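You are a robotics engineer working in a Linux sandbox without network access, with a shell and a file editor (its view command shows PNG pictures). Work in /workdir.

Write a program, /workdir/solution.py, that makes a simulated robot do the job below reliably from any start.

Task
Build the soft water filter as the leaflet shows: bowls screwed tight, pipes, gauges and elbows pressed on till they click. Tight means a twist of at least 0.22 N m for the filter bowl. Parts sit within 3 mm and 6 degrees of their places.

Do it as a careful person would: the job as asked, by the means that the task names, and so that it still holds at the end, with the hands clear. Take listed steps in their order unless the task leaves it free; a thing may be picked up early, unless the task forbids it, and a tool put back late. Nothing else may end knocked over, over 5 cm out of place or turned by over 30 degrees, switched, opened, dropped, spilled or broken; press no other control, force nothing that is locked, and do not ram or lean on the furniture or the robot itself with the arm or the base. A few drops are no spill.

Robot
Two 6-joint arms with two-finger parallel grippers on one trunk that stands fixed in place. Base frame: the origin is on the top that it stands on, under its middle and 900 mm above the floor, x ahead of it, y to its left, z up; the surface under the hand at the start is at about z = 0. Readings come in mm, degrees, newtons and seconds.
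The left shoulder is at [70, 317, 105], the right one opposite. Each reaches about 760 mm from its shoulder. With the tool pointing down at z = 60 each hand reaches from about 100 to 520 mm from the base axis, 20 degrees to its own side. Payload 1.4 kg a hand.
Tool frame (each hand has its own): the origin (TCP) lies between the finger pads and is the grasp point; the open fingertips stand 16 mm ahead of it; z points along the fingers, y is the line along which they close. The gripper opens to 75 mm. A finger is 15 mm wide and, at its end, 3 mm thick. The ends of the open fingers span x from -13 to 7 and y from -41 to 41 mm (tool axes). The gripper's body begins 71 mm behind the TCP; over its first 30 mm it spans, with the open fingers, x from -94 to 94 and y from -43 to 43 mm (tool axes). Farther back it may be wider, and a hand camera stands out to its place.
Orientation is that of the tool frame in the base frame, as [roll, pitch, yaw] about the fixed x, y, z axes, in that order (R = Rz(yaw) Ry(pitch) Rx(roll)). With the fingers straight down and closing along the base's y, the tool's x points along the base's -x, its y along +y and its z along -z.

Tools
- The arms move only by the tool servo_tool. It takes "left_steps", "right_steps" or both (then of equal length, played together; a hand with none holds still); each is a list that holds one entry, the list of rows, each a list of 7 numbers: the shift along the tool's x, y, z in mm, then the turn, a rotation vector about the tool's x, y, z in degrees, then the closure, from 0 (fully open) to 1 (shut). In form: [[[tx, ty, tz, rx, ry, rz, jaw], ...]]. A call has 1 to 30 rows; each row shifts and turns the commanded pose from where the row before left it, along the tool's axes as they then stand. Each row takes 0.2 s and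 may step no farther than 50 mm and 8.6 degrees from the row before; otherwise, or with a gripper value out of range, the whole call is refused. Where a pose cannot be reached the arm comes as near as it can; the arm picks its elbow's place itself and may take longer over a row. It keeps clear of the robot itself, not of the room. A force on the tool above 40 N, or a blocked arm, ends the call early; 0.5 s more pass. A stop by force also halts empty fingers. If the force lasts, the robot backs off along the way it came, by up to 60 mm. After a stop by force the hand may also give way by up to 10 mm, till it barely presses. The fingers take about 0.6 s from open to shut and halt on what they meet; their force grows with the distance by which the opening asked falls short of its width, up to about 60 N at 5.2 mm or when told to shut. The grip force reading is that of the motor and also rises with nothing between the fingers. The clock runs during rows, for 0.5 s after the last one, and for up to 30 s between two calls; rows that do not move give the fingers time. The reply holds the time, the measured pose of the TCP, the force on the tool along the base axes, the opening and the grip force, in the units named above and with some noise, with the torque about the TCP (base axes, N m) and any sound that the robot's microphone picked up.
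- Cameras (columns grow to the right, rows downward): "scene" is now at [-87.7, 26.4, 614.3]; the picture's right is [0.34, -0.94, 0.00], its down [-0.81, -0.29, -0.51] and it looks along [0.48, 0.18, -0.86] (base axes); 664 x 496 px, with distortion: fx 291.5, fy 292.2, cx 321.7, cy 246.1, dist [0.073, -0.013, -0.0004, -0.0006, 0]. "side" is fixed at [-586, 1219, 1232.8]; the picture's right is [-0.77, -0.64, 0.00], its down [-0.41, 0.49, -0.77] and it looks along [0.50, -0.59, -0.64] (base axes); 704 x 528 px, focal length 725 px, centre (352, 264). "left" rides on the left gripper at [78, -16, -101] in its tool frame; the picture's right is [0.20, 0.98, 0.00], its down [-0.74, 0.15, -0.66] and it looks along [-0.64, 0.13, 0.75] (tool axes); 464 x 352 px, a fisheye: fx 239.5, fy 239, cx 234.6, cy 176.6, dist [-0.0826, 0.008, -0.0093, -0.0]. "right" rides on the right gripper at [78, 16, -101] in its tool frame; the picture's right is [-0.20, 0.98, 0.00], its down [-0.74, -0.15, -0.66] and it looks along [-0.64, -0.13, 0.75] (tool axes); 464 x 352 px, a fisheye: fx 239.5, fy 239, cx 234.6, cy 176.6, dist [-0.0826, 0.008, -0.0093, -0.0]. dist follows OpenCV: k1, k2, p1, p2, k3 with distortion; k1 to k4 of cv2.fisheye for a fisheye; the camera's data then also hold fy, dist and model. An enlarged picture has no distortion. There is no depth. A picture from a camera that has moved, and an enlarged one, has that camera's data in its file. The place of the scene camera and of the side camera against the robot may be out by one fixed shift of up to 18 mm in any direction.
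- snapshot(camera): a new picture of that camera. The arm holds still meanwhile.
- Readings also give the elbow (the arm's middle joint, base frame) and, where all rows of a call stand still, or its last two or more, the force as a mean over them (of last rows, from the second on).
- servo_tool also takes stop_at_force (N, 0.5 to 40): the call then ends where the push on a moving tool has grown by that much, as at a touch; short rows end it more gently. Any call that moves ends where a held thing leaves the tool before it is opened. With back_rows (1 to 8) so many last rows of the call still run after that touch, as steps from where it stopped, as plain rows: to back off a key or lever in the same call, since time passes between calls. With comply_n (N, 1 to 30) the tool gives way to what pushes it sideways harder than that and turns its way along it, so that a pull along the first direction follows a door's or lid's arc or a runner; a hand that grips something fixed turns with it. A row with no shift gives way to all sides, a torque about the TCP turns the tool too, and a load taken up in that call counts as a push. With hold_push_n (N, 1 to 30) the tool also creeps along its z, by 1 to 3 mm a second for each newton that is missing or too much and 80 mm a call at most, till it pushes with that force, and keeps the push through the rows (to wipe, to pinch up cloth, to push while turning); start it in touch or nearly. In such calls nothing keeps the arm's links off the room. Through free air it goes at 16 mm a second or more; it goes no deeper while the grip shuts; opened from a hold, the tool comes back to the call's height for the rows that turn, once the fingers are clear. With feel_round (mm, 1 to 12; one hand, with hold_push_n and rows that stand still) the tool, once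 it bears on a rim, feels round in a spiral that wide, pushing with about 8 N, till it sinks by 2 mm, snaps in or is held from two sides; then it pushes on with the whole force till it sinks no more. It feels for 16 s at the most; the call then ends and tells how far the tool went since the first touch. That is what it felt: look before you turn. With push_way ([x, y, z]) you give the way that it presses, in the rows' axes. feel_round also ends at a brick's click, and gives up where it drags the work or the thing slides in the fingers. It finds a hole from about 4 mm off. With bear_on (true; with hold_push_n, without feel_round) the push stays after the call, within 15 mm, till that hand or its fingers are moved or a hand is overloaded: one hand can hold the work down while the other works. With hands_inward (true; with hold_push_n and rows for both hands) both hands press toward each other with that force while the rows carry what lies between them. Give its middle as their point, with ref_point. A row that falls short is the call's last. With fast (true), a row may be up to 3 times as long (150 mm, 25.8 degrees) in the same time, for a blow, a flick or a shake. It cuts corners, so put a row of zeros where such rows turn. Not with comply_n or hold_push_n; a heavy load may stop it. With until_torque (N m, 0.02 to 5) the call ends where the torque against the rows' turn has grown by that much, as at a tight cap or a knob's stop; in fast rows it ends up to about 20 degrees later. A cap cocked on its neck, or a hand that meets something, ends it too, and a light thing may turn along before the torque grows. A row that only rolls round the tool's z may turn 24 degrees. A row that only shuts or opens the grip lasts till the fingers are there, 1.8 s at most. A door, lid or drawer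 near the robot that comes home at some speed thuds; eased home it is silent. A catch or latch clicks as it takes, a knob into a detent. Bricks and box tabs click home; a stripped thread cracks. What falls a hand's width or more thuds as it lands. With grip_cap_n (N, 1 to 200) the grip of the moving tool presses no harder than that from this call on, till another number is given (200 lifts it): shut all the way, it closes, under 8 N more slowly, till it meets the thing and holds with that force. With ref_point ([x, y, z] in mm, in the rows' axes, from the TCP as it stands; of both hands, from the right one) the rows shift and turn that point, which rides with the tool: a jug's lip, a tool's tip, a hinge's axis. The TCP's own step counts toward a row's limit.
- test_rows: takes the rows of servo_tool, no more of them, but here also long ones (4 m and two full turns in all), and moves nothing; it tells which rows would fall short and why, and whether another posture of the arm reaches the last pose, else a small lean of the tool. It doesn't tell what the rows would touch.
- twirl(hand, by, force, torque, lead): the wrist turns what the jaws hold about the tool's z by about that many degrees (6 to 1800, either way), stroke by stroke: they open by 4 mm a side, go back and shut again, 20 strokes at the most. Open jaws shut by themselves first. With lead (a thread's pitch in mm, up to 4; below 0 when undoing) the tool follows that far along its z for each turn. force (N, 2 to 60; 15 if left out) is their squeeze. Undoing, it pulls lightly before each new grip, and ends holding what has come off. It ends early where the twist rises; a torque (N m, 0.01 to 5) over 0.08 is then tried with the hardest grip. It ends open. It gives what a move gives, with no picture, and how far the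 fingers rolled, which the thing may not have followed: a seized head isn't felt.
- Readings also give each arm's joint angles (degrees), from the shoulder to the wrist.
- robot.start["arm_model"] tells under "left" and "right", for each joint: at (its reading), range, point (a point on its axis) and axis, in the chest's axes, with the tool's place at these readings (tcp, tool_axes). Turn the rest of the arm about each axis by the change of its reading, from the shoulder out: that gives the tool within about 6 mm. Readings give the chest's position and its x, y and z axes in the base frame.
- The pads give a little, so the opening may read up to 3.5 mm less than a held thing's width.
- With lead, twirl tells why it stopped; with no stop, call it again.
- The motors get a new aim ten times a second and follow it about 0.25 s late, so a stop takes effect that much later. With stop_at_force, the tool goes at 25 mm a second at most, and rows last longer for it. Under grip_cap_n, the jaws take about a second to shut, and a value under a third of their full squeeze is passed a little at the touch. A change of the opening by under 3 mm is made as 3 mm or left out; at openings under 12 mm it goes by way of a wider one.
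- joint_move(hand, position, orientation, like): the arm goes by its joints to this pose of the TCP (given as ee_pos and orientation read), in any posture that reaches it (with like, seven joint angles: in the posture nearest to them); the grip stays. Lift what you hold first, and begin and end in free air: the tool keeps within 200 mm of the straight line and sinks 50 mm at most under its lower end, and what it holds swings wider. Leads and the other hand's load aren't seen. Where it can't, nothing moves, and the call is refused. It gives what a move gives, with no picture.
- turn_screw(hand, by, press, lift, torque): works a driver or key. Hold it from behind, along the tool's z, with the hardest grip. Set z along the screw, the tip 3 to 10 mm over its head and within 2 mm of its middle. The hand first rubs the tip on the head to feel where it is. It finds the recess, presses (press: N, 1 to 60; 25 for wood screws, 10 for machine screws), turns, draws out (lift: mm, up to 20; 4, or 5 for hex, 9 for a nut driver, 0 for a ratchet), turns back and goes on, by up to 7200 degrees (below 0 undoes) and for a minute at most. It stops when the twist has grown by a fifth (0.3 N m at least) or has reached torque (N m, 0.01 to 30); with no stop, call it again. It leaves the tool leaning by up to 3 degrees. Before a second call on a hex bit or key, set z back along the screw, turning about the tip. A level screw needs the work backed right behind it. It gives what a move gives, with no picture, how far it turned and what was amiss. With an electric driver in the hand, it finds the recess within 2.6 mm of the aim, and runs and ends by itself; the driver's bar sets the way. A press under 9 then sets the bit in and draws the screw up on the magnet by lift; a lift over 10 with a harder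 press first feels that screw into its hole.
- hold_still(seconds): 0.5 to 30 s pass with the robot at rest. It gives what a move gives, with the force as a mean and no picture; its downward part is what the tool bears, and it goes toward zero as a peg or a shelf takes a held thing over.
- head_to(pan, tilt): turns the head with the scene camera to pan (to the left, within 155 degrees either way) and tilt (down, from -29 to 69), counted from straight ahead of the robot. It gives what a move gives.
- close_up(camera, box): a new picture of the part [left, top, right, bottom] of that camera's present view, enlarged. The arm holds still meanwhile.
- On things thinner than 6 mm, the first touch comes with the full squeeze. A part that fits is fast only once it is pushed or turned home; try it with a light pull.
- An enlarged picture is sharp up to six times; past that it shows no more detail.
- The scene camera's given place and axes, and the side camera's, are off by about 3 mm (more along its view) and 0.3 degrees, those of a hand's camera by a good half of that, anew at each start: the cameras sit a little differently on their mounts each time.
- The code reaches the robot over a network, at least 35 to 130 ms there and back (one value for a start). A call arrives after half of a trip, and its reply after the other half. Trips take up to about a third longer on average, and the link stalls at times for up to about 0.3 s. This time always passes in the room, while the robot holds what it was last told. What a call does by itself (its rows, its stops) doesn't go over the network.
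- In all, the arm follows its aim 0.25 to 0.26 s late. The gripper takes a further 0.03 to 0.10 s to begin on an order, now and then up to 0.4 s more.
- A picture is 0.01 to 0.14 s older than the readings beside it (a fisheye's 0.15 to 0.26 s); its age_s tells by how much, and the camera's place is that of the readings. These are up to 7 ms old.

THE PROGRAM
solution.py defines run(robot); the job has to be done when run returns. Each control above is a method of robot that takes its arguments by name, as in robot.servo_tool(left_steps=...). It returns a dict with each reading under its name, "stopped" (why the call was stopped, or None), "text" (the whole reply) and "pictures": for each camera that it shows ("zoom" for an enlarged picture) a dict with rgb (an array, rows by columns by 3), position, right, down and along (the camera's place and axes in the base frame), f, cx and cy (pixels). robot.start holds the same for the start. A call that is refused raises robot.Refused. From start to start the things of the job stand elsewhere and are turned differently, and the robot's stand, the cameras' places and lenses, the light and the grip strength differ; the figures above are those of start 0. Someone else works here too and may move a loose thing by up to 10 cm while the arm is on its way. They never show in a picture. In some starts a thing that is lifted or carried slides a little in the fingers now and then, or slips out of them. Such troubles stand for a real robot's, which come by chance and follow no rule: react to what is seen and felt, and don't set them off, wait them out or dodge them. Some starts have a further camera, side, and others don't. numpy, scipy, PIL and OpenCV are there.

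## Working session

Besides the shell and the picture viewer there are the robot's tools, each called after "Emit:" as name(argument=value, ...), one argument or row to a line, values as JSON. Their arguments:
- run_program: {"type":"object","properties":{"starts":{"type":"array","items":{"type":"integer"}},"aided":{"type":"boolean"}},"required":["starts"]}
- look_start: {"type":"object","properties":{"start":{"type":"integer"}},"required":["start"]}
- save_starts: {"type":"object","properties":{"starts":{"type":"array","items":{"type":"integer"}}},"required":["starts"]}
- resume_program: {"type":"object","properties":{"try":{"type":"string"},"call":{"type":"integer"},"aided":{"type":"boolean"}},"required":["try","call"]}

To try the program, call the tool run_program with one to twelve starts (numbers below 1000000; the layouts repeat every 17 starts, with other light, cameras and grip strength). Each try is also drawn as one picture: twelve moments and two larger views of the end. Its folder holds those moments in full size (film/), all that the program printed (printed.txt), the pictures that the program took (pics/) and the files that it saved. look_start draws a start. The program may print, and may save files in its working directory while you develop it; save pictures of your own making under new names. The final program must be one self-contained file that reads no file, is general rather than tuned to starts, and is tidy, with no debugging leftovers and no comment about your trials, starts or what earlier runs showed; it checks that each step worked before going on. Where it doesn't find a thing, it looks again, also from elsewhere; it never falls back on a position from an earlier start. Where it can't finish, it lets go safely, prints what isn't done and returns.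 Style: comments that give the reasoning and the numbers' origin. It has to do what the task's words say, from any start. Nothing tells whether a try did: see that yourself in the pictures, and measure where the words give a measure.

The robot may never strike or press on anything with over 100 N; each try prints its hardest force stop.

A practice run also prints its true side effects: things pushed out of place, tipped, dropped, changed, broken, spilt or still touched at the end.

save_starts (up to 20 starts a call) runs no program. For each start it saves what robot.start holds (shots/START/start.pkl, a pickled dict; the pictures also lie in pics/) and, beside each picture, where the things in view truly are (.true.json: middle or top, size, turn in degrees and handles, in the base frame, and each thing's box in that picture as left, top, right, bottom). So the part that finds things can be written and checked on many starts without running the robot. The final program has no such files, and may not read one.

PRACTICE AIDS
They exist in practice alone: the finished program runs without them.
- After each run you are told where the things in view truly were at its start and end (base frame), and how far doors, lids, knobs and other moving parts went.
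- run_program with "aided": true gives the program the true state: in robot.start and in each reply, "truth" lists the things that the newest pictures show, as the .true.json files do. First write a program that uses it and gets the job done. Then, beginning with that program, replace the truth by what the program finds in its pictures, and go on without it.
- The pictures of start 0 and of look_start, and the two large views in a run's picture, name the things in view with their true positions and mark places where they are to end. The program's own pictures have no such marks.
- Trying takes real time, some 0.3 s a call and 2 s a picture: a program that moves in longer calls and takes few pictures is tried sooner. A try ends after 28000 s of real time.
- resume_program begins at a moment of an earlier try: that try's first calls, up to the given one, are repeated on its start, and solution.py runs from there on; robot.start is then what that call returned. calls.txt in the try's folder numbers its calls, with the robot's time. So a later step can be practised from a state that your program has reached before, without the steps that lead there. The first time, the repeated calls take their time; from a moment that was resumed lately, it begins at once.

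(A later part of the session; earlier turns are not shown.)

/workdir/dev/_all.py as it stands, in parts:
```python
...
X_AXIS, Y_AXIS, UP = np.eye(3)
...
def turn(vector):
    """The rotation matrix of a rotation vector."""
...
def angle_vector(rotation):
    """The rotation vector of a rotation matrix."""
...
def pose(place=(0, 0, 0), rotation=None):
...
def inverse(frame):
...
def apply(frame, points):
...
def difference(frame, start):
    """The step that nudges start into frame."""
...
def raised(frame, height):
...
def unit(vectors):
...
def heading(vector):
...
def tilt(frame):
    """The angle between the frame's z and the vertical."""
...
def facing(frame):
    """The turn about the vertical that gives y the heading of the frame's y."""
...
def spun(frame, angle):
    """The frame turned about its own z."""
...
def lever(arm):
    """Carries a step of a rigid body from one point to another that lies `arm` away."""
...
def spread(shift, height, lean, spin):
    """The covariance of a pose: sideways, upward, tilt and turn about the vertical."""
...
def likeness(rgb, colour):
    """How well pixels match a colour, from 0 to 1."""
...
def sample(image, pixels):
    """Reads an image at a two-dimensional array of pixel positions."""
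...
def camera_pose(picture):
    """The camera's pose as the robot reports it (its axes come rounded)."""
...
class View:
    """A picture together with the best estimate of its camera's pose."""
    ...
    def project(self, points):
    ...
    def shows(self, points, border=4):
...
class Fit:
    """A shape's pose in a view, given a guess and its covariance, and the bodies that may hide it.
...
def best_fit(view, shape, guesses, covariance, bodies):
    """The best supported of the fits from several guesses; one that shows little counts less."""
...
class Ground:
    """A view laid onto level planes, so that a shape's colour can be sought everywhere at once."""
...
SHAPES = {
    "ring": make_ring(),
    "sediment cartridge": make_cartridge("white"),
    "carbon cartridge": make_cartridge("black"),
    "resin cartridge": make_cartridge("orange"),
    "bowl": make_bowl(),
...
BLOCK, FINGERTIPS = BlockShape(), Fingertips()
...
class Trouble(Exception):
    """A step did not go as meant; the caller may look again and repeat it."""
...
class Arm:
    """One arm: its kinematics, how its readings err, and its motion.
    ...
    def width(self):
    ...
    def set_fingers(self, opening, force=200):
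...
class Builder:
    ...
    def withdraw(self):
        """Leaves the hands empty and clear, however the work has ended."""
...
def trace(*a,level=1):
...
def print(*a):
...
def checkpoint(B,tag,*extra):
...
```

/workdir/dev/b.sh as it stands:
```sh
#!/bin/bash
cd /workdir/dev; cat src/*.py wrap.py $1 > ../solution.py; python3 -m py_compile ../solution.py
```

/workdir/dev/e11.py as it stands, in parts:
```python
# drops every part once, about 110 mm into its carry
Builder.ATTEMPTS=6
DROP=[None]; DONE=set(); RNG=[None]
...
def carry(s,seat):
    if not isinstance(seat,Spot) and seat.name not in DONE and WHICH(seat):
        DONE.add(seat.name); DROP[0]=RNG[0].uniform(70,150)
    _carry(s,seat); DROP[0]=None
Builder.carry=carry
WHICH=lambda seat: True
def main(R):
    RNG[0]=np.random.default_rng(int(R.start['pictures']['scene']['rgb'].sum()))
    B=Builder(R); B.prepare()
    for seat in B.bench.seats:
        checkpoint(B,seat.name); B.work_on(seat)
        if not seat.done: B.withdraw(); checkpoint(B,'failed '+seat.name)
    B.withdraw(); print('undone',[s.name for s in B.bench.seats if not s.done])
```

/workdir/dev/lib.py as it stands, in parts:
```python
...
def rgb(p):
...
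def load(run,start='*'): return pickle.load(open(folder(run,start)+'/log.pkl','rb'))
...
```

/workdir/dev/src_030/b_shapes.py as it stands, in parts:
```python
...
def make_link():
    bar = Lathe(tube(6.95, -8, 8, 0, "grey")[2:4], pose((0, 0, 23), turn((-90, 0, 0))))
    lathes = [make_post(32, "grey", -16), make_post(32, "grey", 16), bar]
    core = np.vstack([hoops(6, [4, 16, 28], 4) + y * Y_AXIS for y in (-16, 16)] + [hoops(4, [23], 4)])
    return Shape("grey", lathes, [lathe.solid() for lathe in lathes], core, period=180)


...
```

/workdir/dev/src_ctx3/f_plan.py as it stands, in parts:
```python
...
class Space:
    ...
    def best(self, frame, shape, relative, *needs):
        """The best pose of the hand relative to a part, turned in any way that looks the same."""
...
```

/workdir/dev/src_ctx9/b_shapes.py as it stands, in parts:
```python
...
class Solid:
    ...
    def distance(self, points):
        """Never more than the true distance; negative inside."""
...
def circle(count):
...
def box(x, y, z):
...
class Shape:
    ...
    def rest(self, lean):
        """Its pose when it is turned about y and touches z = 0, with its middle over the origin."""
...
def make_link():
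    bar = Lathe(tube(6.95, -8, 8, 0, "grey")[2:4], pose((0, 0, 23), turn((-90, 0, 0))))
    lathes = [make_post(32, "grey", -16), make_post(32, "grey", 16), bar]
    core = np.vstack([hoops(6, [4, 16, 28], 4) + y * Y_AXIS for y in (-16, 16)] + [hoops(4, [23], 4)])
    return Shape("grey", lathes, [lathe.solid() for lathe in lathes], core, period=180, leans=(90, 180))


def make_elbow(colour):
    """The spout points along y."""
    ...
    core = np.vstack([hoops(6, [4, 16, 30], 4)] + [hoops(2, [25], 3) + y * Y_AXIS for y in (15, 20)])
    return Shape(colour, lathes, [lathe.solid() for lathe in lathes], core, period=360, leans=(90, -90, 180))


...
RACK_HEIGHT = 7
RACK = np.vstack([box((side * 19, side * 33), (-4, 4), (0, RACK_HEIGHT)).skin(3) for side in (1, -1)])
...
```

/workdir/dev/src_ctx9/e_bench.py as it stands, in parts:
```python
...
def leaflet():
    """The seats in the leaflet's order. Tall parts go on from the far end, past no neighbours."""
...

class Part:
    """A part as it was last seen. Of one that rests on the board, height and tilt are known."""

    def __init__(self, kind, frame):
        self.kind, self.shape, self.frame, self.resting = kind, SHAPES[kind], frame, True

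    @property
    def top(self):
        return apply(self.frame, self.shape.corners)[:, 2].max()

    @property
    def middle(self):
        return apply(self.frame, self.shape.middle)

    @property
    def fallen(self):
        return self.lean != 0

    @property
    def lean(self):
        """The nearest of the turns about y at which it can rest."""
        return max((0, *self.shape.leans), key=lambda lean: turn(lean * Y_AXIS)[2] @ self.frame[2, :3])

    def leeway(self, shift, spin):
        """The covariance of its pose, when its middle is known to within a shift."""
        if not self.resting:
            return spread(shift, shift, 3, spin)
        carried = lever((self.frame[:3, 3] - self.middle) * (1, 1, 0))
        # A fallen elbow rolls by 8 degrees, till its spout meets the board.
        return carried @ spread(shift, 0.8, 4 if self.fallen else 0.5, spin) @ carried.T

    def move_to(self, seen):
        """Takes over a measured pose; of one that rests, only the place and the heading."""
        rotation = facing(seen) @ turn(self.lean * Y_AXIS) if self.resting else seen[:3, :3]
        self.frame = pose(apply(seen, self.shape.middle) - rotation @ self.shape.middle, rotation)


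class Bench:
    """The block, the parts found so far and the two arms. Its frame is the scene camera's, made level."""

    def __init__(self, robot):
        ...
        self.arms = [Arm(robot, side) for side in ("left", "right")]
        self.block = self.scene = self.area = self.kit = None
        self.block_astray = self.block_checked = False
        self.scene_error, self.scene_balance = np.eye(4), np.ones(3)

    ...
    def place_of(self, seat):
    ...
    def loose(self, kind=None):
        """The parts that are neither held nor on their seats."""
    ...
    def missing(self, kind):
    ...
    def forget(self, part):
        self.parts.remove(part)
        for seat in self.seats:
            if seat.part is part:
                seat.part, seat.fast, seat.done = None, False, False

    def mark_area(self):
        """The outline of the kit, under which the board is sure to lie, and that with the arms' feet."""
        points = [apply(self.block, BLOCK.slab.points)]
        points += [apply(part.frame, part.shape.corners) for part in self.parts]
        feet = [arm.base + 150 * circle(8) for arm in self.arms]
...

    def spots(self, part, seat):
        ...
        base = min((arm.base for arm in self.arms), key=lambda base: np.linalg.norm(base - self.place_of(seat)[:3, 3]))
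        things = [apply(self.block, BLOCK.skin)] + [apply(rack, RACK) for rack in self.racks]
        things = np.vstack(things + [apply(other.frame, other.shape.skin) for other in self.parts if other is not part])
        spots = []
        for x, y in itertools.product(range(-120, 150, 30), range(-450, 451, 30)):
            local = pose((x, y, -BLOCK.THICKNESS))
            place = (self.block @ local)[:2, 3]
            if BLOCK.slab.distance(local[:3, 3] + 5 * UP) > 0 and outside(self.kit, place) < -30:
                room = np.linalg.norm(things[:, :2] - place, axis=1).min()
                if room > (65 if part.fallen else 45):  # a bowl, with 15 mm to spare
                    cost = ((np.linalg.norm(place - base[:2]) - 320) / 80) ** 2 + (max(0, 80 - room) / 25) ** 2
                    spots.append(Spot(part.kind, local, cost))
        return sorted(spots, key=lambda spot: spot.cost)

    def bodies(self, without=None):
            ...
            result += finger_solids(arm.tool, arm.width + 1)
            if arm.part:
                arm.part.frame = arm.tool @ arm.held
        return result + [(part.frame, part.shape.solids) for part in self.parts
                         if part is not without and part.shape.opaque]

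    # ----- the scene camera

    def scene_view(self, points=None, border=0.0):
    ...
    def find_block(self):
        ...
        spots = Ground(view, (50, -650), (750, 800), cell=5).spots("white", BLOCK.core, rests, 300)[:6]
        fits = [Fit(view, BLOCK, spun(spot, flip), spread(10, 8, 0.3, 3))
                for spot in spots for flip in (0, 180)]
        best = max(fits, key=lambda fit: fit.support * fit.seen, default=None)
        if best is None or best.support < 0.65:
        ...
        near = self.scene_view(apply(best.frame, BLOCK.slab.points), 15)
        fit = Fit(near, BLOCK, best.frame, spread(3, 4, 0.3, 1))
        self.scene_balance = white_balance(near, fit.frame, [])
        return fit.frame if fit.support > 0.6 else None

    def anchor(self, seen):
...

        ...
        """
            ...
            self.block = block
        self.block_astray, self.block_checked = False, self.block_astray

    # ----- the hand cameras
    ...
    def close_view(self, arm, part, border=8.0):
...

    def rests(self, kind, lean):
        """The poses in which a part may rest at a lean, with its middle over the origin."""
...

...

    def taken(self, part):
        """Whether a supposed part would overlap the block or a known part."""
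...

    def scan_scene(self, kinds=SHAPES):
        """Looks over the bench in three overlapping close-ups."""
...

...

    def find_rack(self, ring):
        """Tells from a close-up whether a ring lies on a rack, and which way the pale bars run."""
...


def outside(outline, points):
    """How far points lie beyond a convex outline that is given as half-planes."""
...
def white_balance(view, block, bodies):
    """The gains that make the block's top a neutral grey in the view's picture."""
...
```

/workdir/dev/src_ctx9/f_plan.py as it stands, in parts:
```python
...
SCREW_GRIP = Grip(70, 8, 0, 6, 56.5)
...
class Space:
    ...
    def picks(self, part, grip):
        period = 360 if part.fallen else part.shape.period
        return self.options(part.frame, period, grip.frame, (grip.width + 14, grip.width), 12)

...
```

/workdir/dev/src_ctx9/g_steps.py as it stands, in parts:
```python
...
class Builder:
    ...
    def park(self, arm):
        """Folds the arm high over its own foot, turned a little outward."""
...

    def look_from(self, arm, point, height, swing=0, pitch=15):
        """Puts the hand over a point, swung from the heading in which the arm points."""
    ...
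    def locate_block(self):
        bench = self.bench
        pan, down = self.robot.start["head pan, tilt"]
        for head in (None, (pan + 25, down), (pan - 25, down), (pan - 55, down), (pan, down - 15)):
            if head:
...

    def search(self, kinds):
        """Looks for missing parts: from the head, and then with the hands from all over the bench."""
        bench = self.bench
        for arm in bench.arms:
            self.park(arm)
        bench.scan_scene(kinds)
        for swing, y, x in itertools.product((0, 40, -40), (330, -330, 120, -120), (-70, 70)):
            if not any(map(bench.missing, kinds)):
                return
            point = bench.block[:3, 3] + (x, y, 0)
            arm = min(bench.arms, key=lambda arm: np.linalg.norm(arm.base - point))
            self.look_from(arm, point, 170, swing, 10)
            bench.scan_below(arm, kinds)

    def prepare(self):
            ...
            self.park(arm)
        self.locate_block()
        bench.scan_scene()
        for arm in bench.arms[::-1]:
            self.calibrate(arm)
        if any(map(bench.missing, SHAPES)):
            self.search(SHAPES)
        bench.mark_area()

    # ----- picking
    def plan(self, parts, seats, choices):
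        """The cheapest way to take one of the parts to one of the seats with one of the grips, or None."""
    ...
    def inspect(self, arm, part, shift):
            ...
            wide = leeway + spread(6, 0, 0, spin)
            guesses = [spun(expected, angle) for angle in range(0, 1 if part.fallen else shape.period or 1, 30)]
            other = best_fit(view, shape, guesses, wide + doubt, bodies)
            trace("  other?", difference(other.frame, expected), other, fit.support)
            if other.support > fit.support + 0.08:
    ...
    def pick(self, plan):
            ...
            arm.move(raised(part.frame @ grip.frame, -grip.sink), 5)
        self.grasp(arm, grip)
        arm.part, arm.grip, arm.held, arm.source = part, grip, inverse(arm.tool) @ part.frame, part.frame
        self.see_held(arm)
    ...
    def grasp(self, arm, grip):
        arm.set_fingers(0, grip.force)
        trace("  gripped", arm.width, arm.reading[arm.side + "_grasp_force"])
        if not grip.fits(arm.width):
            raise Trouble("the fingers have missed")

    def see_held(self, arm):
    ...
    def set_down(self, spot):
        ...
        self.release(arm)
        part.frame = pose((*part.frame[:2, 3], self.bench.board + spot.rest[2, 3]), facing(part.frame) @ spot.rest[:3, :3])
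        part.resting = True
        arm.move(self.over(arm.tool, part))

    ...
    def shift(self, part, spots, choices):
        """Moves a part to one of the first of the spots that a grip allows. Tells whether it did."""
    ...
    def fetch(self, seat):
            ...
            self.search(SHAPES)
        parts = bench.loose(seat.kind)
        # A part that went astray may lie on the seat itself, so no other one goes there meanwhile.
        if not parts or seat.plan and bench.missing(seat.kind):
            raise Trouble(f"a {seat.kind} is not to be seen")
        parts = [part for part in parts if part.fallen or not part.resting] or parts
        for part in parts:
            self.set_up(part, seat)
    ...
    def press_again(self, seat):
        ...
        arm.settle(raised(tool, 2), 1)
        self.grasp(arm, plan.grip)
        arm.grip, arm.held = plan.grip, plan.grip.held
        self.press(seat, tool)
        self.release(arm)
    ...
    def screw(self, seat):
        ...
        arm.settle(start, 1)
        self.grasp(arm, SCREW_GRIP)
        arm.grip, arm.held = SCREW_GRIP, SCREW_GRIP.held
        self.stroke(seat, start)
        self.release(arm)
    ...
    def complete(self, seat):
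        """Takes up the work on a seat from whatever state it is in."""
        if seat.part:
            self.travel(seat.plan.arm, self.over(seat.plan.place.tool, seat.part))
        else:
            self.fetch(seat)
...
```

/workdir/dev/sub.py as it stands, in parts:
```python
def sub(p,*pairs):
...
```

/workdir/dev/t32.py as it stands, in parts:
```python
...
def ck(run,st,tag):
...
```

```bash
cd /workdir/dev; cat > /tmp/ed.py <<'EOF'
from sub import sub
sub('b_shapes.py','core, period=180, leans=(90, 180))','core, period=180)',
 'period=360, leans=(90, -90, 180))','period=360, leans=(90, -90))')
s=open('src/e_bench.py').read()
a=s.index('class Part:'); b=s.index('class Bench:')
s=s[:a]+'''class Part:
    """A part as it was last seen. resting: it stands level, at a known height.

    One that has fallen or been moved may lean on anything.
    """

    def __init__(self, kind, frame, resting=True):
        self.kind, self.shape, self.frame, self.resting = kind, SHAPES[kind], frame, resting

    @property
    def top(self):
        return apply(self.frame, self.shape.corners)[:, 2].max()

    @property
    def middle(self):
        return apply(self.frame, self.shape.middle)

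    @property
    def lean(self):
        """The nearest of the turns about y at which it can rest."""
        return max((0, *self.shape.leans), key=lambda lean: turn(lean * Y_AXIS)[2] @ self.frame[2, :3])

    @property
    def fallen(self):
        return self.lean != 0

    def turned(self, step):
        """Its poses when it is turned in steps about the vertical, as far as they look different."""
        centre = pose(apply(self.frame, self.shape.fallen_look[1].mean(0)) if self.fallen else self.frame[:3, 3])
        period = 360 if self.lean % 180 else self.shape.period
        return [spun(centre, spin) @ inverse(centre) @ self.frame for spin in range(0, period or 1, step)]

    def leeway(self, shift, spin):
        """The covariance of its pose, when its middle is known to within a shift."""
        if self.resting:
            return spread(shift, 0.8, 0.5, spin)
        carried = lever(self.frame[:3, 3] - self.middle)
        return carried @ spread(shift, shift, 2 * shift, spin) @ carried.T

    def move_to(self, seen):
        """Takes over a measured pose. A tilt of under 4 degrees from a way to rest is taken for noise."""
        level = facing(seen) @ turn(self.lean * Y_AXIS)
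        self.frame = seen
        if self.resting or np.linalg.norm(angle_vector(level.T @ seen[:3, :3])) < 4:
            self.frame = pose(self.middle - level @ self.shape.middle, level)


'''+s[b:]
a=s.index('    def rests(self'); b=s.index('    def taken(self')
s=s[:a]+'''    def rests(self, kind, lean, on_block):
        """The poses in which a part may rest at a lean, with its middle over the origin."""
        shape = SHAPES[kind]
        spins = range(0, 360 if lean % 180 else shape.period or 1, 20)
        heights = (BLOCK.THICKNESS,) if on_block else (0, RACK_HEIGHT) if kind == "ring" else (0,)
        return [spun(pose((self.board + height) * UP, self.block[:3, :3]), spin) @ shape.rest(lean)
                for height in heights for spin in spins]

    def candidates(self, view):
        """The missing parts that the view may show, as (rating, part)."""
        ground = Ground(view, self.block[:2, 3] - (240, 620), self.block[:2, 3] + (260, 620))
        found = []
        for kind in filter(self.missing, SHAPES):
            shape = SHAPES[kind]
            ways = itertools.product((0, *shape.leans), (False, True)) if self.begun else [(0, False)]
            for lean, on_block in ways:
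                colour, core = shape.fallen_look if lean else shape.look
                spots = ground.spots(colour, core, self.rests(kind, lean, on_block), 3 * shape.radius)
                parts = [Part(kind, spot, resting=not self.begun) for spot in spots]
                parts = [part for part in parts if not self.taken(part)
                         and (self.over_block(part.middle) if on_block else self.grounded(part, view))]
                found += [self.rated(part, view) for part in parts[:self.missing(kind) + 2]]
        return found

    def rated(self, part, view):
        """How well the view bears out a supposed part, and the part as it fits best."""
        bodies, rated = self.bodies(), []
        for frame in part.turned(30):  # its colour tells little about which way it points
            guess = Part(part.kind, frame, part.resting)
            leeway = guess.leeway(3, 10) + spread(0, 3 if part.kind == "ring" else 0.6, 0.5, 0)
            fit = Fit(view, part.shape, frame, leeway, bodies)
            trace("  try", part.kind, part.lean, fit.frame[:3, 3], fit, level=2)
            guess.move_to(fit.frame)
            # A lying part has more ways to fit by chance, so it has to make the better case.
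            rated.append((fit.quality * min(1, fit.seen / 0.8) ** 0.5 * (0.88 if part.fallen else 1), guess))
        return max(rated, key=lambda item: item[0])

    def admit(self, found):
        """Adds the supposed parts that are well borne out, the clearest first."""
        for rating, part in sorted(found, key=lambda item: -item[0]):
            if rating > 0.5 and self.missing(part.kind) and not self.taken(part):
                self.parts.append(part)
                trace("  found", part.kind, part.middle, part.lean, heading(part.frame[:3, 1]) - 90, tilt(part.frame), round(rating, 2))
                for seat in self.seats:  # it may have dropped onto the very seat that it was bound for
                    near = np.linalg.norm((part.frame - self.place_of(seat))[:2, 3]) < 15
                    if near and seat.plan and not seat.part and seat.kind == part.kind and not part.fallen:
                        seat.part = part

    def over_block(self, point):
        return BLOCK.slab.distance(apply(inverse(self.block), point) * (1, 1, 0) - UP) < 0

    def grounded(self, part, view):
        """Whether the board shows round a supposed part, as it doesn't round a picture on the leaflet."""
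        points = (part.shape.radius + 6) * circle(24) + (*part.middle[:2], self.board)
        points = points[view.shows(points)]
        return len(points) > 6 and likeness(sample(view.image, view.project(points)[None]), "board").mean() > 0.3

'''+s[b:]
a=s.index('    def scan_scene(self'); b=s.index('    def find_rack(self')
s=s[:a]+'''    def scan_scene(self):
        """Looks over the bench in three overlapping close-ups."""
        views = [self.scene_view(self.block[:3, 3] + box((-150, 170), (y - 200, y + 200), (-30, 30)).points)
                 for y in (330, 0, -330)]
        self.admit([item for view in views for item in self.candidates(view)])

    def scan_below(self, arm):
        """Looks below a hand. Its wide view is too coarse to be sure, so each hint gets a close-up."""
        view = arm.view()
        # Along a line of sight flatter than 40 degrees, a small error of the arm shifts a thing far.
        hints = [part for rating, part in self.candidates(view)
                 if rating > 0.3 and unit(view.frame[:3, 3] - part.middle)[2] > 0.64]
        self.admit([self.rated(part, self.close_view(arm, part, 14)) for part in hints])

'''+s[b:]
open('src/e_bench.py','w').write(s)
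sub('e_bench.py',
'''        self.block = self.scene = self.area = self.kit = None
''','''        self.block = self.scene = self.area = self.kit = self.last_lost = None
        self.pegs = []  # where the push-fit parts stood at first
''',
'''        self.parts.remove(part)
''','''        self.parts.remove(part)
        self.last_lost = part
''',
'''    def mark_area(self):
        """The outline of the kit, under which the board is sure to lie, and that with the arms' feet."""
''','''    def mark_area(self):
        """Notes the kit's outline, under which the board is sure to lie, and that with the arms' feet."""
        self.pegs = [part.middle for seat in self.seats if seat.force for part in self.loose(seat.kind)]
''',
'''        things = [apply(self.block, BLOCK.skin)] + [apply(rack, RACK) for rack in self.racks]
        things = np.vstack(things + [apply(other.frame, other.shape.skin) for other in self.parts if other is not part])
''','''        things = np.vstack([apply(self.block, BLOCK.skin), *self.pegs, *(apply(rack, RACK) for rack in self.racks),
                            *(apply(other.frame, other.shape.skin) for other in self.parts if other is not part)])
''',
'''            place = (self.block @ local)[:2, 3]
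            if BLOCK.slab.distance(local[:3, 3] + 5 * UP) > 0 and outside(self.kit, place) < -30:
                room = np.linalg.norm(things[:, :2] - place, axis=1).min()
                if room > (65 if part.fallen else 45):  # a bowl, with 15 mm to spare
                    cost = ((np.linalg.norm(place - base[:2]) - 320) / 80) ** 2 + (max(0, 80 - room) / 25) ** 2
''','''            place = (self.block @ local)[:3, 3]
            if not self.over_block(place) and outside(self.kit, place) < -30:
                room = np.linalg.norm((things - place)[:, :2], axis=1).min()
                if room > (65 if part.fallen else 45):  # a bowl, with 15 mm to spare
                    cost = ((np.linalg.norm(place - base) - 320) / 80) ** 2 + (max(0, 80 - room) / 25) ** 2
''',
'''        fits = [Fit(view, BLOCK, spun(spot, flip), spread(10, 8, 0.3, 3))
                for spot in spots for flip in (0, 180)]
''','''        guesses = [spun(spot, flip) for spot in spots for flip in (0, 180)] + [self.block] * self.begun
        fits = [Fit(view, BLOCK, guess, spread(10, 8, 0.3, 3), self.riders(guess)) for guess in guesses]
''',
'''        fit = Fit(near, BLOCK, best.frame, spread(3, 4, 0.3, 1))
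        self.scene_balance = white_balance(near, fit.frame, [])
        return fit.frame if fit.support > 0.6 else None
''','''        fit = Fit(near, BLOCK, best.frame, spread(3, 4, 0.3, 1), self.riders(best.frame))
        self.scene_balance = white_balance(near, fit.frame, fit.bodies)
        return fit.frame if fit.support > 0.6 else None

    def riders(self, block):
        """What sits on the block and hides it, if the block has this pose."""
        return [(block @ inverse(self.block) @ seat.part.frame, seat.part.shape.solids)
                for seat in self.seats if seat.part and seat.part.shape.opaque]
''',
'''        self.block_astray, self.block_checked = False, self.block_astray
''','')
sub('f_plan.py','''        period = 360 if part.fallen else part.shape.period
''','''        period = 360 if part.fallen else part.shape.period
''')
sub('g_steps.py',
'''    def search(self, kinds):
        """Looks for missing parts: from the head, and then with the hands from all over the bench."""
        bench = self.bench
        for arm in bench.arms:
            self.park(arm)
        bench.scan_scene(kinds)
        for swing, y, x in itertools.product((0, 40, -40), (330, -330, 120, -120), (-70, 70)):
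            if not any(map(bench.missing, kinds)):
                return
            point = bench.block[:3, 3] + (x, y, 0)
            arm = min(bench.arms, key=lambda arm: np.linalg.norm(arm.base - point))
            self.look_from(arm, point, 170, swing, 10)
            bench.scan_below(arm, kinds)
''','''    def search(self):
        """Looks for missing parts with the hands from all over the bench, and at last with the head."""
        bench = self.bench
        points = [bench.block[:3, 3] + (x, y, 0) for y in (330, -330, 120, -120) for x in (-70, 70)]
        if bench.last_lost:
            points.sort(key=lambda point: np.linalg.norm(point - bench.last_lost.middle))
        for swing, point in itertools.product((0, 40, -40), points):
            if not any(map(bench.missing, SHAPES)):
                return
            arm = min(bench.arms, key=lambda arm: np.linalg.norm(arm.base - point))
            self.look_from(arm, point, 170, swing, 10)
            bench.scan_below(arm)
        self.park_both()
        bench.scan_scene()
''',
'''        for arm in bench.arms:
            self.park(arm)
        self.locate_block()
        bench.scan_scene()
''','''        self.locate_block()
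        bench.scan_scene()
        for ring in bench.loose("ring"):
            bench.find_rack(ring)
''',
'''        if any(map(bench.missing, SHAPES)):
            self.search(SHAPES)
        bench.mark_area()
''','''        self.search()
        bench.mark_area()
''',
'''    def look_from(self''','''    def park_both(self):
        for arm in self.bench.arms:
            self.park(arm)

    def look_from(self''',
'''        pan, down = self.robot.start["head pan, tilt"]
''','''        self.park_both()
        pan, down = self.robot.start["head pan, tilt"]
''',
'''            guesses = [spun(expected, angle) for angle in range(0, 1 if part.fallen else shape.period or 1, 30)]
            other = best_fit(view, shape, guesses, wide + doubt, bodies)
''','''            other = best_fit(view, shape, part.turned(30), wide + doubt, bodies)
''',
'''        self.grasp(arm, grip)
        arm.part, arm.grip''','''        if not self.grasp(arm, grip):
            bench.forget(part)
            raise Trouble(f"the fingers have missed the {part.kind}")
        arm.part, arm.grip''',
'''        arm.set_fingers(0, grip.force)
        trace("  gripped", arm.width, arm.reading[arm.side + "_grasp_force"])
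        if not grip.fits(arm.width):
            raise Trouble("the fingers have missed")
''','''        """Shuts the fingers, and tells whether they hold something of the right width."""
        arm.set_fingers(0, grip.force)
        trace("  gripped", arm.width, arm.reading[arm.side + "_grasp_force"])
        return grip.fits(arm.width)

    def grasp_seated(self, arm, grip):
        if not self.grasp(arm, grip):
            raise Trouble("the fingers have missed")
        arm.grip, arm.held = grip, grip.held
''',
'''        self.grasp(arm, plan.grip)
        arm.grip, arm.held = plan.grip, plan.grip.held
''','''        self.grasp_seated(arm, plan.grip)
''',
'''        self.grasp(arm, SCREW_GRIP)
        arm.grip, arm.held = SCREW_GRIP, SCREW_GRIP.held
''','''        self.grasp_seated(arm, SCREW_GRIP)
''',
'''        part.frame = pose((*part.frame[:2, 3], self.bench.board + spot.rest[2, 3]), facing(part.frame) @ spot.rest[:3, :3])
        part.resting = True
''','''        place = *part.frame[:2, 3], self.bench.board + spot.rest[2, 3]
        part.frame = pose(place, facing(part.frame) @ spot.rest[:3, :3])
        part.resting = not part.fallen
''',
'''        if any(map(bench.missing, SHAPES)):
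            self.search(SHAPES)
        parts = bench.loose(seat.kind)
''','''        parts = bench.loose(seat.kind)
''',
'''f"a {seat.kind} is not to be seen"''','''f"the {seat.kind} is not to be seen"''',
'''        parts = [part for part in parts if part.fallen or not part.resting] or parts
''','''        parts = [part for part in parts if not part.resting] or parts  # a stray may be in the way later
''',
'''        """Takes up the work on a seat from whatever state it is in."""
''','''        """Takes up the work on a seat from whatever state it is in."""
        if not any(arm.part for arm in self.bench.arms):
            self.search()
''',
'''        if arm.part:
            arm.set_fingers(0, arm.grip.force)
            if not arm.grip.fits(arm.width):
                self.bench.forget(arm.part)
                arm.part = None
''','''        if arm.part and not self.grasp(arm, arm.grip):
            self.bench.forget(arm.part)
            arm.part = None
''',
'''            for arm in bench.arms:
                self.park(arm)
            self.locate_block()
''','''            bench.block_astray, bench.block_checked = False, True
            self.locate_block()
''')
EOF
PYTHONPATH=. python3 /tmp/ed.py; python3 release.py /tmp/rel.py
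```

```text
long 1055 121
long 1781 121
long 1949 123
long 2072 123
2213 lines
```

```bash
cd /workdir/dev; cat > t41.py <<'EOF'
from t32 import *
LEVEL[0]=0
for run,sts in ((30,(52,53,54,55,56,57,59,60,61,62)),):
  for st in sts:
    B=ck(run,st,'sediment sealing ring'); b=B.bench; L=load(run,st); old=list(b.parts)
    calls=[i for i,e in enumerate(L[:14]) if e[0]=='close_up' and e[1]['camera']=='scene'][1:4]
    b.parts=[]; b.area=None; F=[]; t=time.time()
    for a in b.arms: a.joints=np.array(L[calls[0]-3][2].get(a.side+'_joint angles',None) or [r[2][a.side+'_joint angles'] for r in L[:calls[0]] if a.side+'_joint angles' in r[2]][-1])[Arm.JOINTS]
    for c in calls:
        p=rgb(L[c][2]['pictures']['zoom']); F+=b.candidates(View(p,b.scene_error@camera_pose(p),b.scene_balance))
    b.admit(F); out=[]
    for q in b.parts:
        o=min((p for p in old if p.kind==q.kind),key=lambda p:np.linalg.norm(p.middle-q.middle)); d=np.linalg.norm((o.middle-q.middle)[:2])
        if d>8 or q.shape.period: out.append('%s d%.0f h%.0f/%.0f'%(q.kind[:6],d,heading(q.frame[:3,1])-90,heading(o.frame[:3,1])-90))
    rej=sorted([(round(r,2),p.kind[:6]) for r,p in F if min(np.linalg.norm((o.middle-p.middle)[:2]) for o in old if o.kind==p.kind)>15])[-2:]
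    print(st,len(b.parts),'%.0fs'%(time.time()-t),out,rej)
EOF
python3 t41.py
cat > t42.py <<'EOF'
from t32 import *
B=ck(31,8,'outlet gauge'); b=B.bench; L=load(31,8); print(b.begun,[s.name for s in b.seats if s.part])
for c in range(1208,1222):
    if L[c][0]=='snapshot' and 'scene' in L[c][2]['pictures']:
        p=rgb(L[c][2]['pictures']['scene']); v=View(p,b.scene_error@camera_pose(p),b.scene_balance)
        f=Fit(v,BLOCK,b.block,spread(10,8,.3,3),b.riders(b.block)); g=Fit(v,BLOCK,b.block,spread(10,8,.3,3)); print(c,f,difference(f.frame,b.block),g)
EOF
python3 t42.py
```

```text
52 13 25s ['outlet d0 h-179/-178', 'link p d0 h-180/0', 'link p d0 h1/1'] [(np.float64(0.44), 'sedime'), (np.float64(0.52), 'link p')]
53 10 27s ['link p d0 h-180/-0', 'link p d0 h-180/-0', 'outlet d0 h-178/51'] [(np.float64(0.41), 'link p'), (np.float64(0.48), 'sedime')]
54 11 24s ['outlet d0 h-180/-180', 'link p d0 h0/0', 'link p d0 h-180/0'] [(np.float64(0.51), 'link p'), (np.float64(0.54), 'link p')]
55 13 23s ['link p d0 h-180/0', 'link p d0 h0/0', 'outlet d0 h-178/53'] [(np.float64(0.45), 'link p'), (np.float64(0.46), 'link p')]
56 10 24s ['link p d0 h0/0', 'outlet d0 h-178/-178', 'link p d0 h0/0'] [(np.float64(0.38), 'sedime'), (np.float64(0.4), 'link p')]
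57 13 23s ['outlet d0 h-178/-178', 'link p d0 h0/-0', 'link p d0 h-0/-0'] [(np.float64(0.42), 'link p'), (np.float64(0.47), 'link p')]
59 12 21s ['outlet d0 h-178/-178', 'link p d0 h-180/-0', 'link p d0 h0/0'] [(np.float64(0.38), 'link p'), (np.float64(0.45), 'link p')]
60 13 23s ['link p d0 h-180/1', 'link p d0 h1/0', 'outlet d0 h-178/51'] [(np.float64(0.42), 'link p'), (np.float64(0.43), 'sedime')]
61 12 19s ['outlet d0 h-180/-180', 'link p d0 h-1/-2', 'link p d0 h-1/-1'] [(np.float64(0.39), 'link p'), (np.float64(0.48), 'link p')]
62 13 23s ['outlet d0 h-179/-179', 'link p d0 h0/0', 'link p d0 h-0/-0'] [(np.float64(0.43), 'link p'), (np.float64(0.45), 'sedime')]
True ['sediment sealing ring', 'carbon sealing ring', 'carbon cartridge', 'sediment cartridge', 'resin bowl', 'carbon bowl', 'first link pipe', 'second link pipe']
1211 s0.84 c0.47 v0.56 q0.53 n224 [ 0.1  0.1 -0.3  0.1  0.1 -0.1] s0.60 c0.33 v1.00 q0.32 n284
1213 s0.85 c0.51 v0.56 q0.56 n229 [ 2.2 -1.3 -1.3  0.   0.  -0. ] s0.61 c0.35 v1.00 q0.33 n290
1215 s0.85 c0.56 v0.56 q0.59 n228 [-0.4  2.2 -0.1  0.1  0.1 -0.1] s0.65 c0.38 v1.00 q0.37 n311
1217 s0.97 c0.75 v0.30 q0.49 n141 [-0.4  4.6  1.4  0.1  0.1 -0.1] s0.63 c0.38 v0.67 q0.35 n201
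1219 s0.85 c0.51 v0.58 q0.56 n233 [-0.4 -0.2 -1.4  0.1  0.1 -0.1] s0.61 c0.37 v1.00 q0.34 n291
1221 s0.87 c0.51 v0.58 q0.57 n239 [-0.4 -0.2 -1.4  0.   0.1 -0.1] s0.64 c0.36 v1.00 q0.35 n304
```

```bash
cd /workdir/dev; python3 - <<'EOF'
s=open('e11.py').read()
s=s.replace("DROP[0]=RNG[0].uniform(70,150)","DROP[0]=RNG[0].uniform(60,220)").replace("WHICH=lambda seat: True","""WHICH=lambda seat: RNG[0].random()<(0.15 if seat.kind=='bowl' else 0.35 if 'cartridge' in seat.kind else 0.5)
def screw(s,seat): seat.fast=True
Builder.screw=screw
_review=Builder.review
def review(s,seat,arm):
    h=_review(s,seat,arm)
    if seat.kind=='bowl': seat.part.frame=raised(s.bench.place_of(seat),h); return 0
    return h
Builder.review=review""").replace("B.withdraw(); checkpoint(B,'failed '+seat.name)","B.withdraw(); checkpoint(B,'failed '+seat.name)\n        if not seat.done and any(map(B.bench.missing,SHAPES)): break")
s=s.replace("Builder.ATTEMPTS=6","Builder.ATTEMPTS=5")
open('e12.py','w').write(s)
EOF
./b.sh e12.py
```

```text
(no output)
```

Emit:
run_program(
  starts=[1,6,11,13],
)

```text
start 1: the program ran to its end; ended at 1626 s after 779 calls; force stops 2, the hardest at 40 N; side effects: none; picture: runs/032_start1/film.png
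truly, at the start (base frame, mm): filter block middle [331.0, 182.0, 35.0], turned -90.0 degrees; sealing ring middle [335.0, -153.0, 19.0], turned -90.0 degrees; sediment cartridge middle [346.0, 482.0, 47.0], turned -90.0 degrees; sealing ring middle [335.0, -238.0, 19.0], turned -90.0 degrees; carbon cartridge middle [346.0, 567.0, 47.0], turned -90.0 degrees; sealing ring middle [435.0, -238.0, 19.0], turned -90.0 degrees; resin cartridge middle [346.0, 397.0, 47.0], turned -90.0 degrees; filter bowl middle [441.0, 397.0, 55.0], turned -90.0 degrees; filter bowl middle [441.0, 482.0, 55.0], turned -90.0 degrees; filter bowl middle [441.0, 567.0, 55.0], turned -90.0 degrees; inlet elbow middle [246.0, 560.0, 26.0], turned -90.0 degrees; outlet elbow middle [245.0, -235.0, 26.0], turned -90.0 degrees; pressure gauge middle [246.0, 482.0, 27.0], turned -90.0 degrees; link pipe middle [246.0, 404.0, 25.0], turned -90.0 degrees; pressure gauge middle [245.0, -158.0, 27.0], turned -90.0 degrees; link pipe middle [435.0, -148.0, 25.0], turned -90.0 degrees
truly, at the end (base frame, mm): filter block middle [331.0, 182.0, 35.0], turned -90.0 degrees; sealing ring middle [341.0, -81.0, 12.0], turned -82.0 degrees; sediment cartridge middle [363.0, 272.0, 77.0], turned -123.0 degrees; sealing ring middle [335.0, -238.0, 19.0], turned -90.0 degrees; carbon cartridge middle [363.0, 182.0, 77.0], turned -120.0 degrees; sealing ring middle [435.0, -238.0, 19.0], turned -90.0 degrees; resin cartridge middle [363.0, 92.0, 77.0], turned -150.0 degrees; filter bowl middle [363.0, 182.0, 98.0], turned -120.0 degrees; filter bowl middle [362.0, 92.0, 98.0], turned -115.0 degrees; filter bowl middle [363.0, 272.0, 98.0], turned -152.0 degrees; inlet elbow middle [285.0, 330.0, 56.0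], turned -90.0 degrees; outlet elbow middle [284.0, 35.0, 56.0], turned -90.0 degrees; pressure gauge middle [285.0, 280.0, 57.0], turned -90.0 degrees; link pipe middle [278.0, 371.0, 18.0], turned -95.0 degrees; pressure gauge middle [284.0, 84.0, 57.0], turned -87.0 degrees; link pipe middle [435.0, -148.0, 25.0], turned -90.0 degrees
sediment sealing ring: dropped
sediment sealing ring: no hand can take the ring to its seat
sediment sealing ring: no hand can take the ring to its seat
sediment sealing ring: no hand can take the ring to its seat
sediment sealing ring: no hand can take the ring to its seat
carbon sealing ring: no hand can take the ring to its seat
carbon sealing ring: no hand can take the ring to its seat
carbon sealing ring: no hand can take the ring to its seat
carbon sealing ring: no hand can take the ring to its seat
carbon sealing ring: no hand can take the ring to its seat
resin sealing ring: no hand can take the ring to its seat
resin sealing ring: no hand can take the ring to its seat
resin sealing ring: no hand can take the ring to its seat
resin sealing ring: no hand can take the ring to its seat
resin sealing ring: no hand can take the ring to its seat
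sediment cartridge: dropped
sediment bowl: dropped
first link pipe: dropped
first link pipe: the link pipe has fallen over and cannot be stood up
first link pipe: the link pipe has fallen over and cannot be stood up
first link pipe: the link pipe has fallen over and cannot be stood up
first link pipe: the link pipe has fallen over and cannot be stood up
second link pipe: the link pipe has fallen over and cannot be stood up
second link pipe: the link pipe has fallen over and cannot be stood up
second link pipe: the link pipe has fallen over and cannot be stood up
second link pipe: the link pipe has fallen over and cannot be stood up
second link pipe: the link pipe has fallen over and cannot be stood up
inlet gauge: dropped
outlet gauge: dropped
inlet elbow: dropped
inlet elbow: the left arm was stopped: stopped in row 1 (left hand): the force on the tool passed its limit at 40 N (the readings are from after the stop); the commanded pose is now the measured one
outlet elbow: dropped
outlet elbow: the left arm was stopped: stopped in row 1 (left hand): the force on the tool passed its limit at 40 N (the readings are from after the stop); the commanded pose is now the measured one
undone ['sediment sealing ring', 'carbon sealing ring', 'resin sealing ring', 'first link pipe', 'second link pipe']
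cpu 803

start 6: the program ran to its end; ended at 1562 s after 705 calls; force stops 0; side effects: none; picture: runs/032_start6/film.png
truly, at the start (base frame, mm): filter block middle [335.0, 180.0, 35.0], turned -90.0 degrees; sealing ring middle [340.0, -155.0, 19.0], turned -90.0 degrees; sediment cartridge middle [350.0, 480.0, 47.0], turned -90.0 degrees; sealing ring middle [340.0, -240.0, 19.0], turned -90.0 degrees; carbon cartridge middle [350.0, 565.0, 47.0], turned -90.0 degrees; sealing ring middle [440.0, -240.0, 19.0], turned -90.0 degrees; resin cartridge middle [350.0, 395.0, 47.0], turned -90.0 degrees; filter bowl middle [445.0, 395.0, 55.0], turned -90.0 degrees; filter bowl middle [445.0, 480.0, 55.0], turned -90.0 degrees; filter bowl middle [445.0, 565.0, 55.0], turned -90.0 degrees; inlet elbow middle [250.0, 558.0, 26.0], turned -90.0 degrees; outlet elbow middle [250.0, -238.0, 26.0], turned -90.0 degrees; pressure gauge middle [250.0, 480.0, 27.0], turned -90.0 degrees; link pipe middle [250.0, 402.0, 25.0], turned -90.0 degrees; pressure gauge middle [250.0, -160.0, 27.0], turned -90.0 degrees; link pipe middle [440.0, -150.0, 25.0], turned -90.0 degrees
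truly, at the end (base frame, mm): filter block middle [335.0, 180.0, 35.0], turned -90.0 degrees; sealing ring middle [366.0, 271.0, 42.0], turned -28.0 degrees; sediment cartridge middle [367.0, 270.0, 77.0], turned -116.0 degrees; sealing ring middle [367.0, 180.0, 42.0], turned -47.0 degrees; carbon cartridge middle [367.0, 180.0, 77.0], turned -120.0 degrees; sealing ring middle [435.0, -203.0, 12.0], turned -82.0 degrees; resin cartridge middle [367.0, 90.0, 77.0], turned -148.0 degrees; filter bowl middle [367.0, 90.0, 98.0], turned -120.0 degrees; filter bowl middle [367.0, 180.0, 98.0], turned -120.0 degrees; filter bowl middle [367.0, 270.0, 98.0], turned -135.0 degrees; inlet elbow middle [289.0, 328.0, 56.0], turned -90.0 degrees; outlet elbow middle [289.0, 33.0, 56.0], turned -90.0 degrees; pressure gauge middle [289.0, 278.0, 57.0], turned -163.0 degrees; link pipe middle [211.0, 274.0, 18.0], turned -117.0 degrees; pressure gauge middle [289.0, 82.0, 57.0], turned -90.0 degrees; link pipe middle [440.0, -150.0, 25.0], turned -90.0 degrees
resin sealing ring: dropped
resin sealing ring: no hand can take the ring to its seat
resin sealing ring: no hand can take the ring to its seat
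resin sealing ring: no hand can take the ring to its seat
resin sealing ring: no hand can take the ring to its seat
resin cartridge: dropped
sediment cartridge: dropped
first link pipe: dropped
first link pipe: the link pipe has fallen over and cannot be stood up
first link pipe: the link pipe has fallen over and cannot be stood up
first link pipe: the link pipe has fallen over and cannot be stood up
first link pipe: the link pipe has fallen over and cannot be stood up
second link pipe: the link pipe has fallen over and cannot be stood up
second link pipe: the link pipe has fallen over and cannot be stood up
second link pipe: the link pipe has fallen over and cannot be stood up
second link pipe: the link pipe has fallen over and cannot be stood up
second link pipe: the link pipe has fallen over and cannot be stood up
inlet gauge: dropped
inlet gauge: the gauge lies otherwise than planned for
inlet gauge: the gauge lies otherwise than planned for
undone ['resin sealing ring', 'first link pipe', 'second link pipe']
cpu 725

start 11: the program ran to its end; ended at 454 s after 145 calls; force stops 0; side effects: cf carbon is still touched; picture: runs/032_start11/film.png
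truly, at the start (base frame, mm): filter block middle [335.0, 180.0, 35.0], turned -90.0 degrees; sealing ring middle [340.0, -155.0, 19.0], turned -90.0 degrees; sediment cartridge middle [350.0, 480.0, 47.0], turned -90.0 degrees; sealing ring middle [340.0, -240.0, 19.0], turned -90.0 degrees; carbon cartridge middle [350.0, 565.0, 47.0], turned -90.0 degrees; sealing ring middle [440.0, -240.0, 19.0], turned -90.0 degrees; resin cartridge middle [350.0, 395.0, 47.0], turned -90.0 degrees; filter bowl middle [445.0, 395.0, 55.0], turned -90.0 degrees; filter bowl middle [445.0, 480.0, 55.0], turned -90.0 degrees; filter bowl middle [445.0, 565.0, 55.0], turned -90.0 degrees; inlet elbow middle [250.0, 558.0, 26.0], turned -90.0 degrees; outlet elbow middle [250.0, -238.0, 26.0], turned -90.0 degrees; pressure gauge middle [250.0, 480.0, 27.0], turned -90.0 degrees; link pipe middle [250.0, 402.0, 25.0], turned -90.0 degrees; pressure gauge middle [250.0, -160.0, 27.0], turned -90.0 degrees; link pipe middle [440.0, -150.0, 25.0], turned -90.0 degrees
truly, at the end (base frame, mm): filter block middle [335.0, 180.0, 35.0], turned -90.0 degrees; sealing ring middle [344.0, -72.0, 12.0], turned -83.0 degrees; sediment cartridge middle [350.0, 480.0, 47.0], turned -90.0 degrees; sealing ring middle [340.0, -240.0, 19.0], turned -90.0 degrees; carbon cartridge middle [391.0, 627.0, 19.0], turned 110.0 degrees; sealing ring middle [440.0, -240.0, 19.0], turned -90.0 degrees; resin cartridge middle [367.0, 89.0, 77.0], turned -150.0 degrees; filter bowl middle [445.0, 395.0, 55.0], turned -90.0 degrees; filter bowl middle [445.0, 480.0, 55.0], turned -90.0 degrees; filter bowl middle [445.0, 565.0, 55.0], turned -90.0 degrees; inlet elbow middle [250.0, 557.0, 26.0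], turned -90.0 degrees; outlet elbow middle [250.0, -238.0, 26.0], turned -90.0 degrees; pressure gauge middle [250.0, 480.0, 27.0], turned -90.0 degrees; link pipe middle [250.0, 402.0, 25.0], turned -90.0 degrees; pressure gauge middle [250.0, -160.0, 27.0], turned -90.0 degrees; link pipe middle [440.0, -150.0, 25.0], turned -90.0 degrees
 (most recent call last):
  File "solution.py", line 2277, in run
    try: (globals().get('main') or _run)(R)
         ~~~~~~~~~~~~~~~~~~~~~~~~~~~~~~~^^^
  File "solution.py", line 2327, in main
    checkpoint(B,seat.name); B.work_on(seat)
                             ~~~~~~~~~^^^^^^
  File "solution.py", line 2202, in work_on
    return self.complete(seat)
           ~~~~~~~~~~~~~^^^^^^
  File "solution.py", line 2152, in complete
    self.fetch(seat)
    ~~~~~~~~~~^^^^^^
  File "solution.py", line 1986, in fetch
    self.set_up(part, seat)
    ~~~~~~~~~~~^^^^^^^^^^^^
  File "solution.py", line 1967, in set_up
    if not (self.shift(part, spots, turning_grips(part, (-38, -32, -26, 36, 42, 48)))
            ~~~~~~~~~~^^^^^^^^^^^^^^^^^^^^^^^^^^^^^^^^^^^^^^^^^^^^^^^^^^^^^^^^^^^^^^^
  File "solution.py", line 1939, in shift
    self.pick(plan)
    ~~~~~~~~~^^^^^^
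  File "solution.py", line 1751, in pick
    self.inspect(arm, part, 4)
    ~~~~~~~~~~~~^^^^^^^^^^^^^^
  File "solution.py", line 1730, in inspect
    other = best_fit(view, shape, part.turned(30), wide + doubt, bodies)
  File "solution.py", line 621, in best_fit
    return max((Fit(view, shape, guess, covariance, bodies) for guess in guesses),
               key=lambda fit: fit.support * min(1, fit.count / 30))
  File "solution.py", line 621, in <genexpr>
    return max((Fit(view, shape, guess, covariance, bodies) for guess in guesses),
                ~~~^^^^^^^^^^^^^^^^^^^^^^^^^^^^^^^^^^^^^^^^
  File "solution.py", line 2252, in _finit
    def _finit(s,views,shape,guess,covariance,*a,**k): s.prior=covariance; _init(s,views,shape,guess,covariance,*a,**k)
                                                                           ~~~~~^^^^^^^^^^^^^^^^^^^^^^^^^^^^^^^^^^^^^^^
  File "solution.py", line 584, in __init__
    line = self.outline()
  File "solution.py", line 612, in outline
    rows = self.shape.outline(apply(inverse(self.frame), eye))
  File "solution.py", line 228, in outline
    rows = np.vstack([lathe.outline(eye) for lathe in self.lathes])
                      ~~~~~~~~~~~~~^^^^^
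  File "solution.py", line 199, in outline
    rows = np.vstack(rows)
    return _nx.concatenate(arrs, 0, dtype=dtype, casting=casting)
           ~~~~~~~~~~~~~~~^^^^^^^^^^^^^^^^^^^^^^^^^^^^^^^^^^^^^^^
ValueError: need at least one array to concatenate
cpu 465

start 13: the program ran to its end; ended at 954 s after 384 calls; force stops 0; side effects: none; picture: runs/032_start13/film.png
truly, at the start (base frame, mm): filter block middle [287.0, 182.0, 35.0], turned -89.0 degrees; sealing ring middle [297.0, -153.0, 19.0], turned -89.0 degrees; sediment cartridge middle [298.0, 482.0, 47.0], turned -89.0 degrees; sealing ring middle [298.0, -238.0, 19.0], turned -89.0 degrees; carbon cartridge middle [296.0, 567.0, 47.0], turned -89.0 degrees; sealing ring middle [398.0, -236.0, 19.0], turned -89.0 degrees; resin cartridge middle [299.0, 397.0, 47.0], turned -89.0 degrees; filter bowl middle [394.0, 399.0, 55.0], turned -89.0 degrees; filter bowl middle [393.0, 484.0, 55.0], turned -89.0 degrees; filter bowl middle [391.0, 569.0, 55.0], turned -89.0 degrees; inlet elbow middle [196.0, 558.0, 26.0], turned -89.0 degrees; outlet elbow middle [208.0, -237.0, 26.0], turned -89.0 degrees; pressure gauge middle [198.0, 481.0, 27.0], turned -89.0 degrees; link pipe middle [199.0, 403.0, 25.0], turned -89.0 degrees; pressure gauge middle [207.0, -159.0, 27.0], turned -89.0 degrees; link pipe middle [397.0, -146.0, 25.0], turned -89.0 degrees
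truly, at the end (base frame, mm): filter block middle [287.0, 182.0, 35.0], turned -89.0 degrees; sealing ring middle [317.0, 273.0, 42.0], turned -13.0 degrees; sediment cartridge middle [298.0, 482.0, 47.0], turned -89.0 degrees; sealing ring middle [318.0, 184.0, 42.0], turned -39.0 degrees; carbon cartridge middle [296.0, 567.0, 47.0], turned -89.0 degrees; sealing ring middle [386.0, -189.0, 28.0], turned -72.0 degrees; resin cartridge middle [299.0, 397.0, 47.0], turned -89.0 degrees; filter bowl middle [394.0, 399.0, 55.0], turned -89.0 degrees; filter bowl middle [393.0, 484.0, 55.0], turned -89.0 degrees; filter bowl middle [391.0, 569.0, 55.0], turned -89.0 degrees; inlet elbow middle [196.0, 558.0, 26.0], turned -89.0 degrees; outlet elbow middle [208.0, -237.0, 26.0], turned -89.0 degrees; pressure gauge middle [198.0, 481.0, 27.0], turned -89.0 degrees; link pipe middle [199.0, 403.0, 25.0], turned -89.0 degrees; pressure gauge middle [207.0, -159.0, 27.0], turned -89.0 degrees; link pipe middle [397.0, -146.0, 25.0], turned -89.0 degrees
carbon sealing ring: dropped
carbon sealing ring: the ring lies otherwise than planned for
resin sealing ring: dropped
resin sealing ring: the ring is not to be seen
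resin sealing ring: the ring is not to be seen
resin sealing ring: the ring is not to be seen
resin sealing ring: the ring is not to be seen
undone ['resin sealing ring', 'resin cartridge', 'carbon cartridge', 'sediment cartridge', 'resin bowl', 'carbon bowl', 'sediment bowl', 'first link pipe', 'second link pipe', 'inlet gauge', 'outlet gauge', 'inlet elbow', 'outlet elbow']
cpu 275
```

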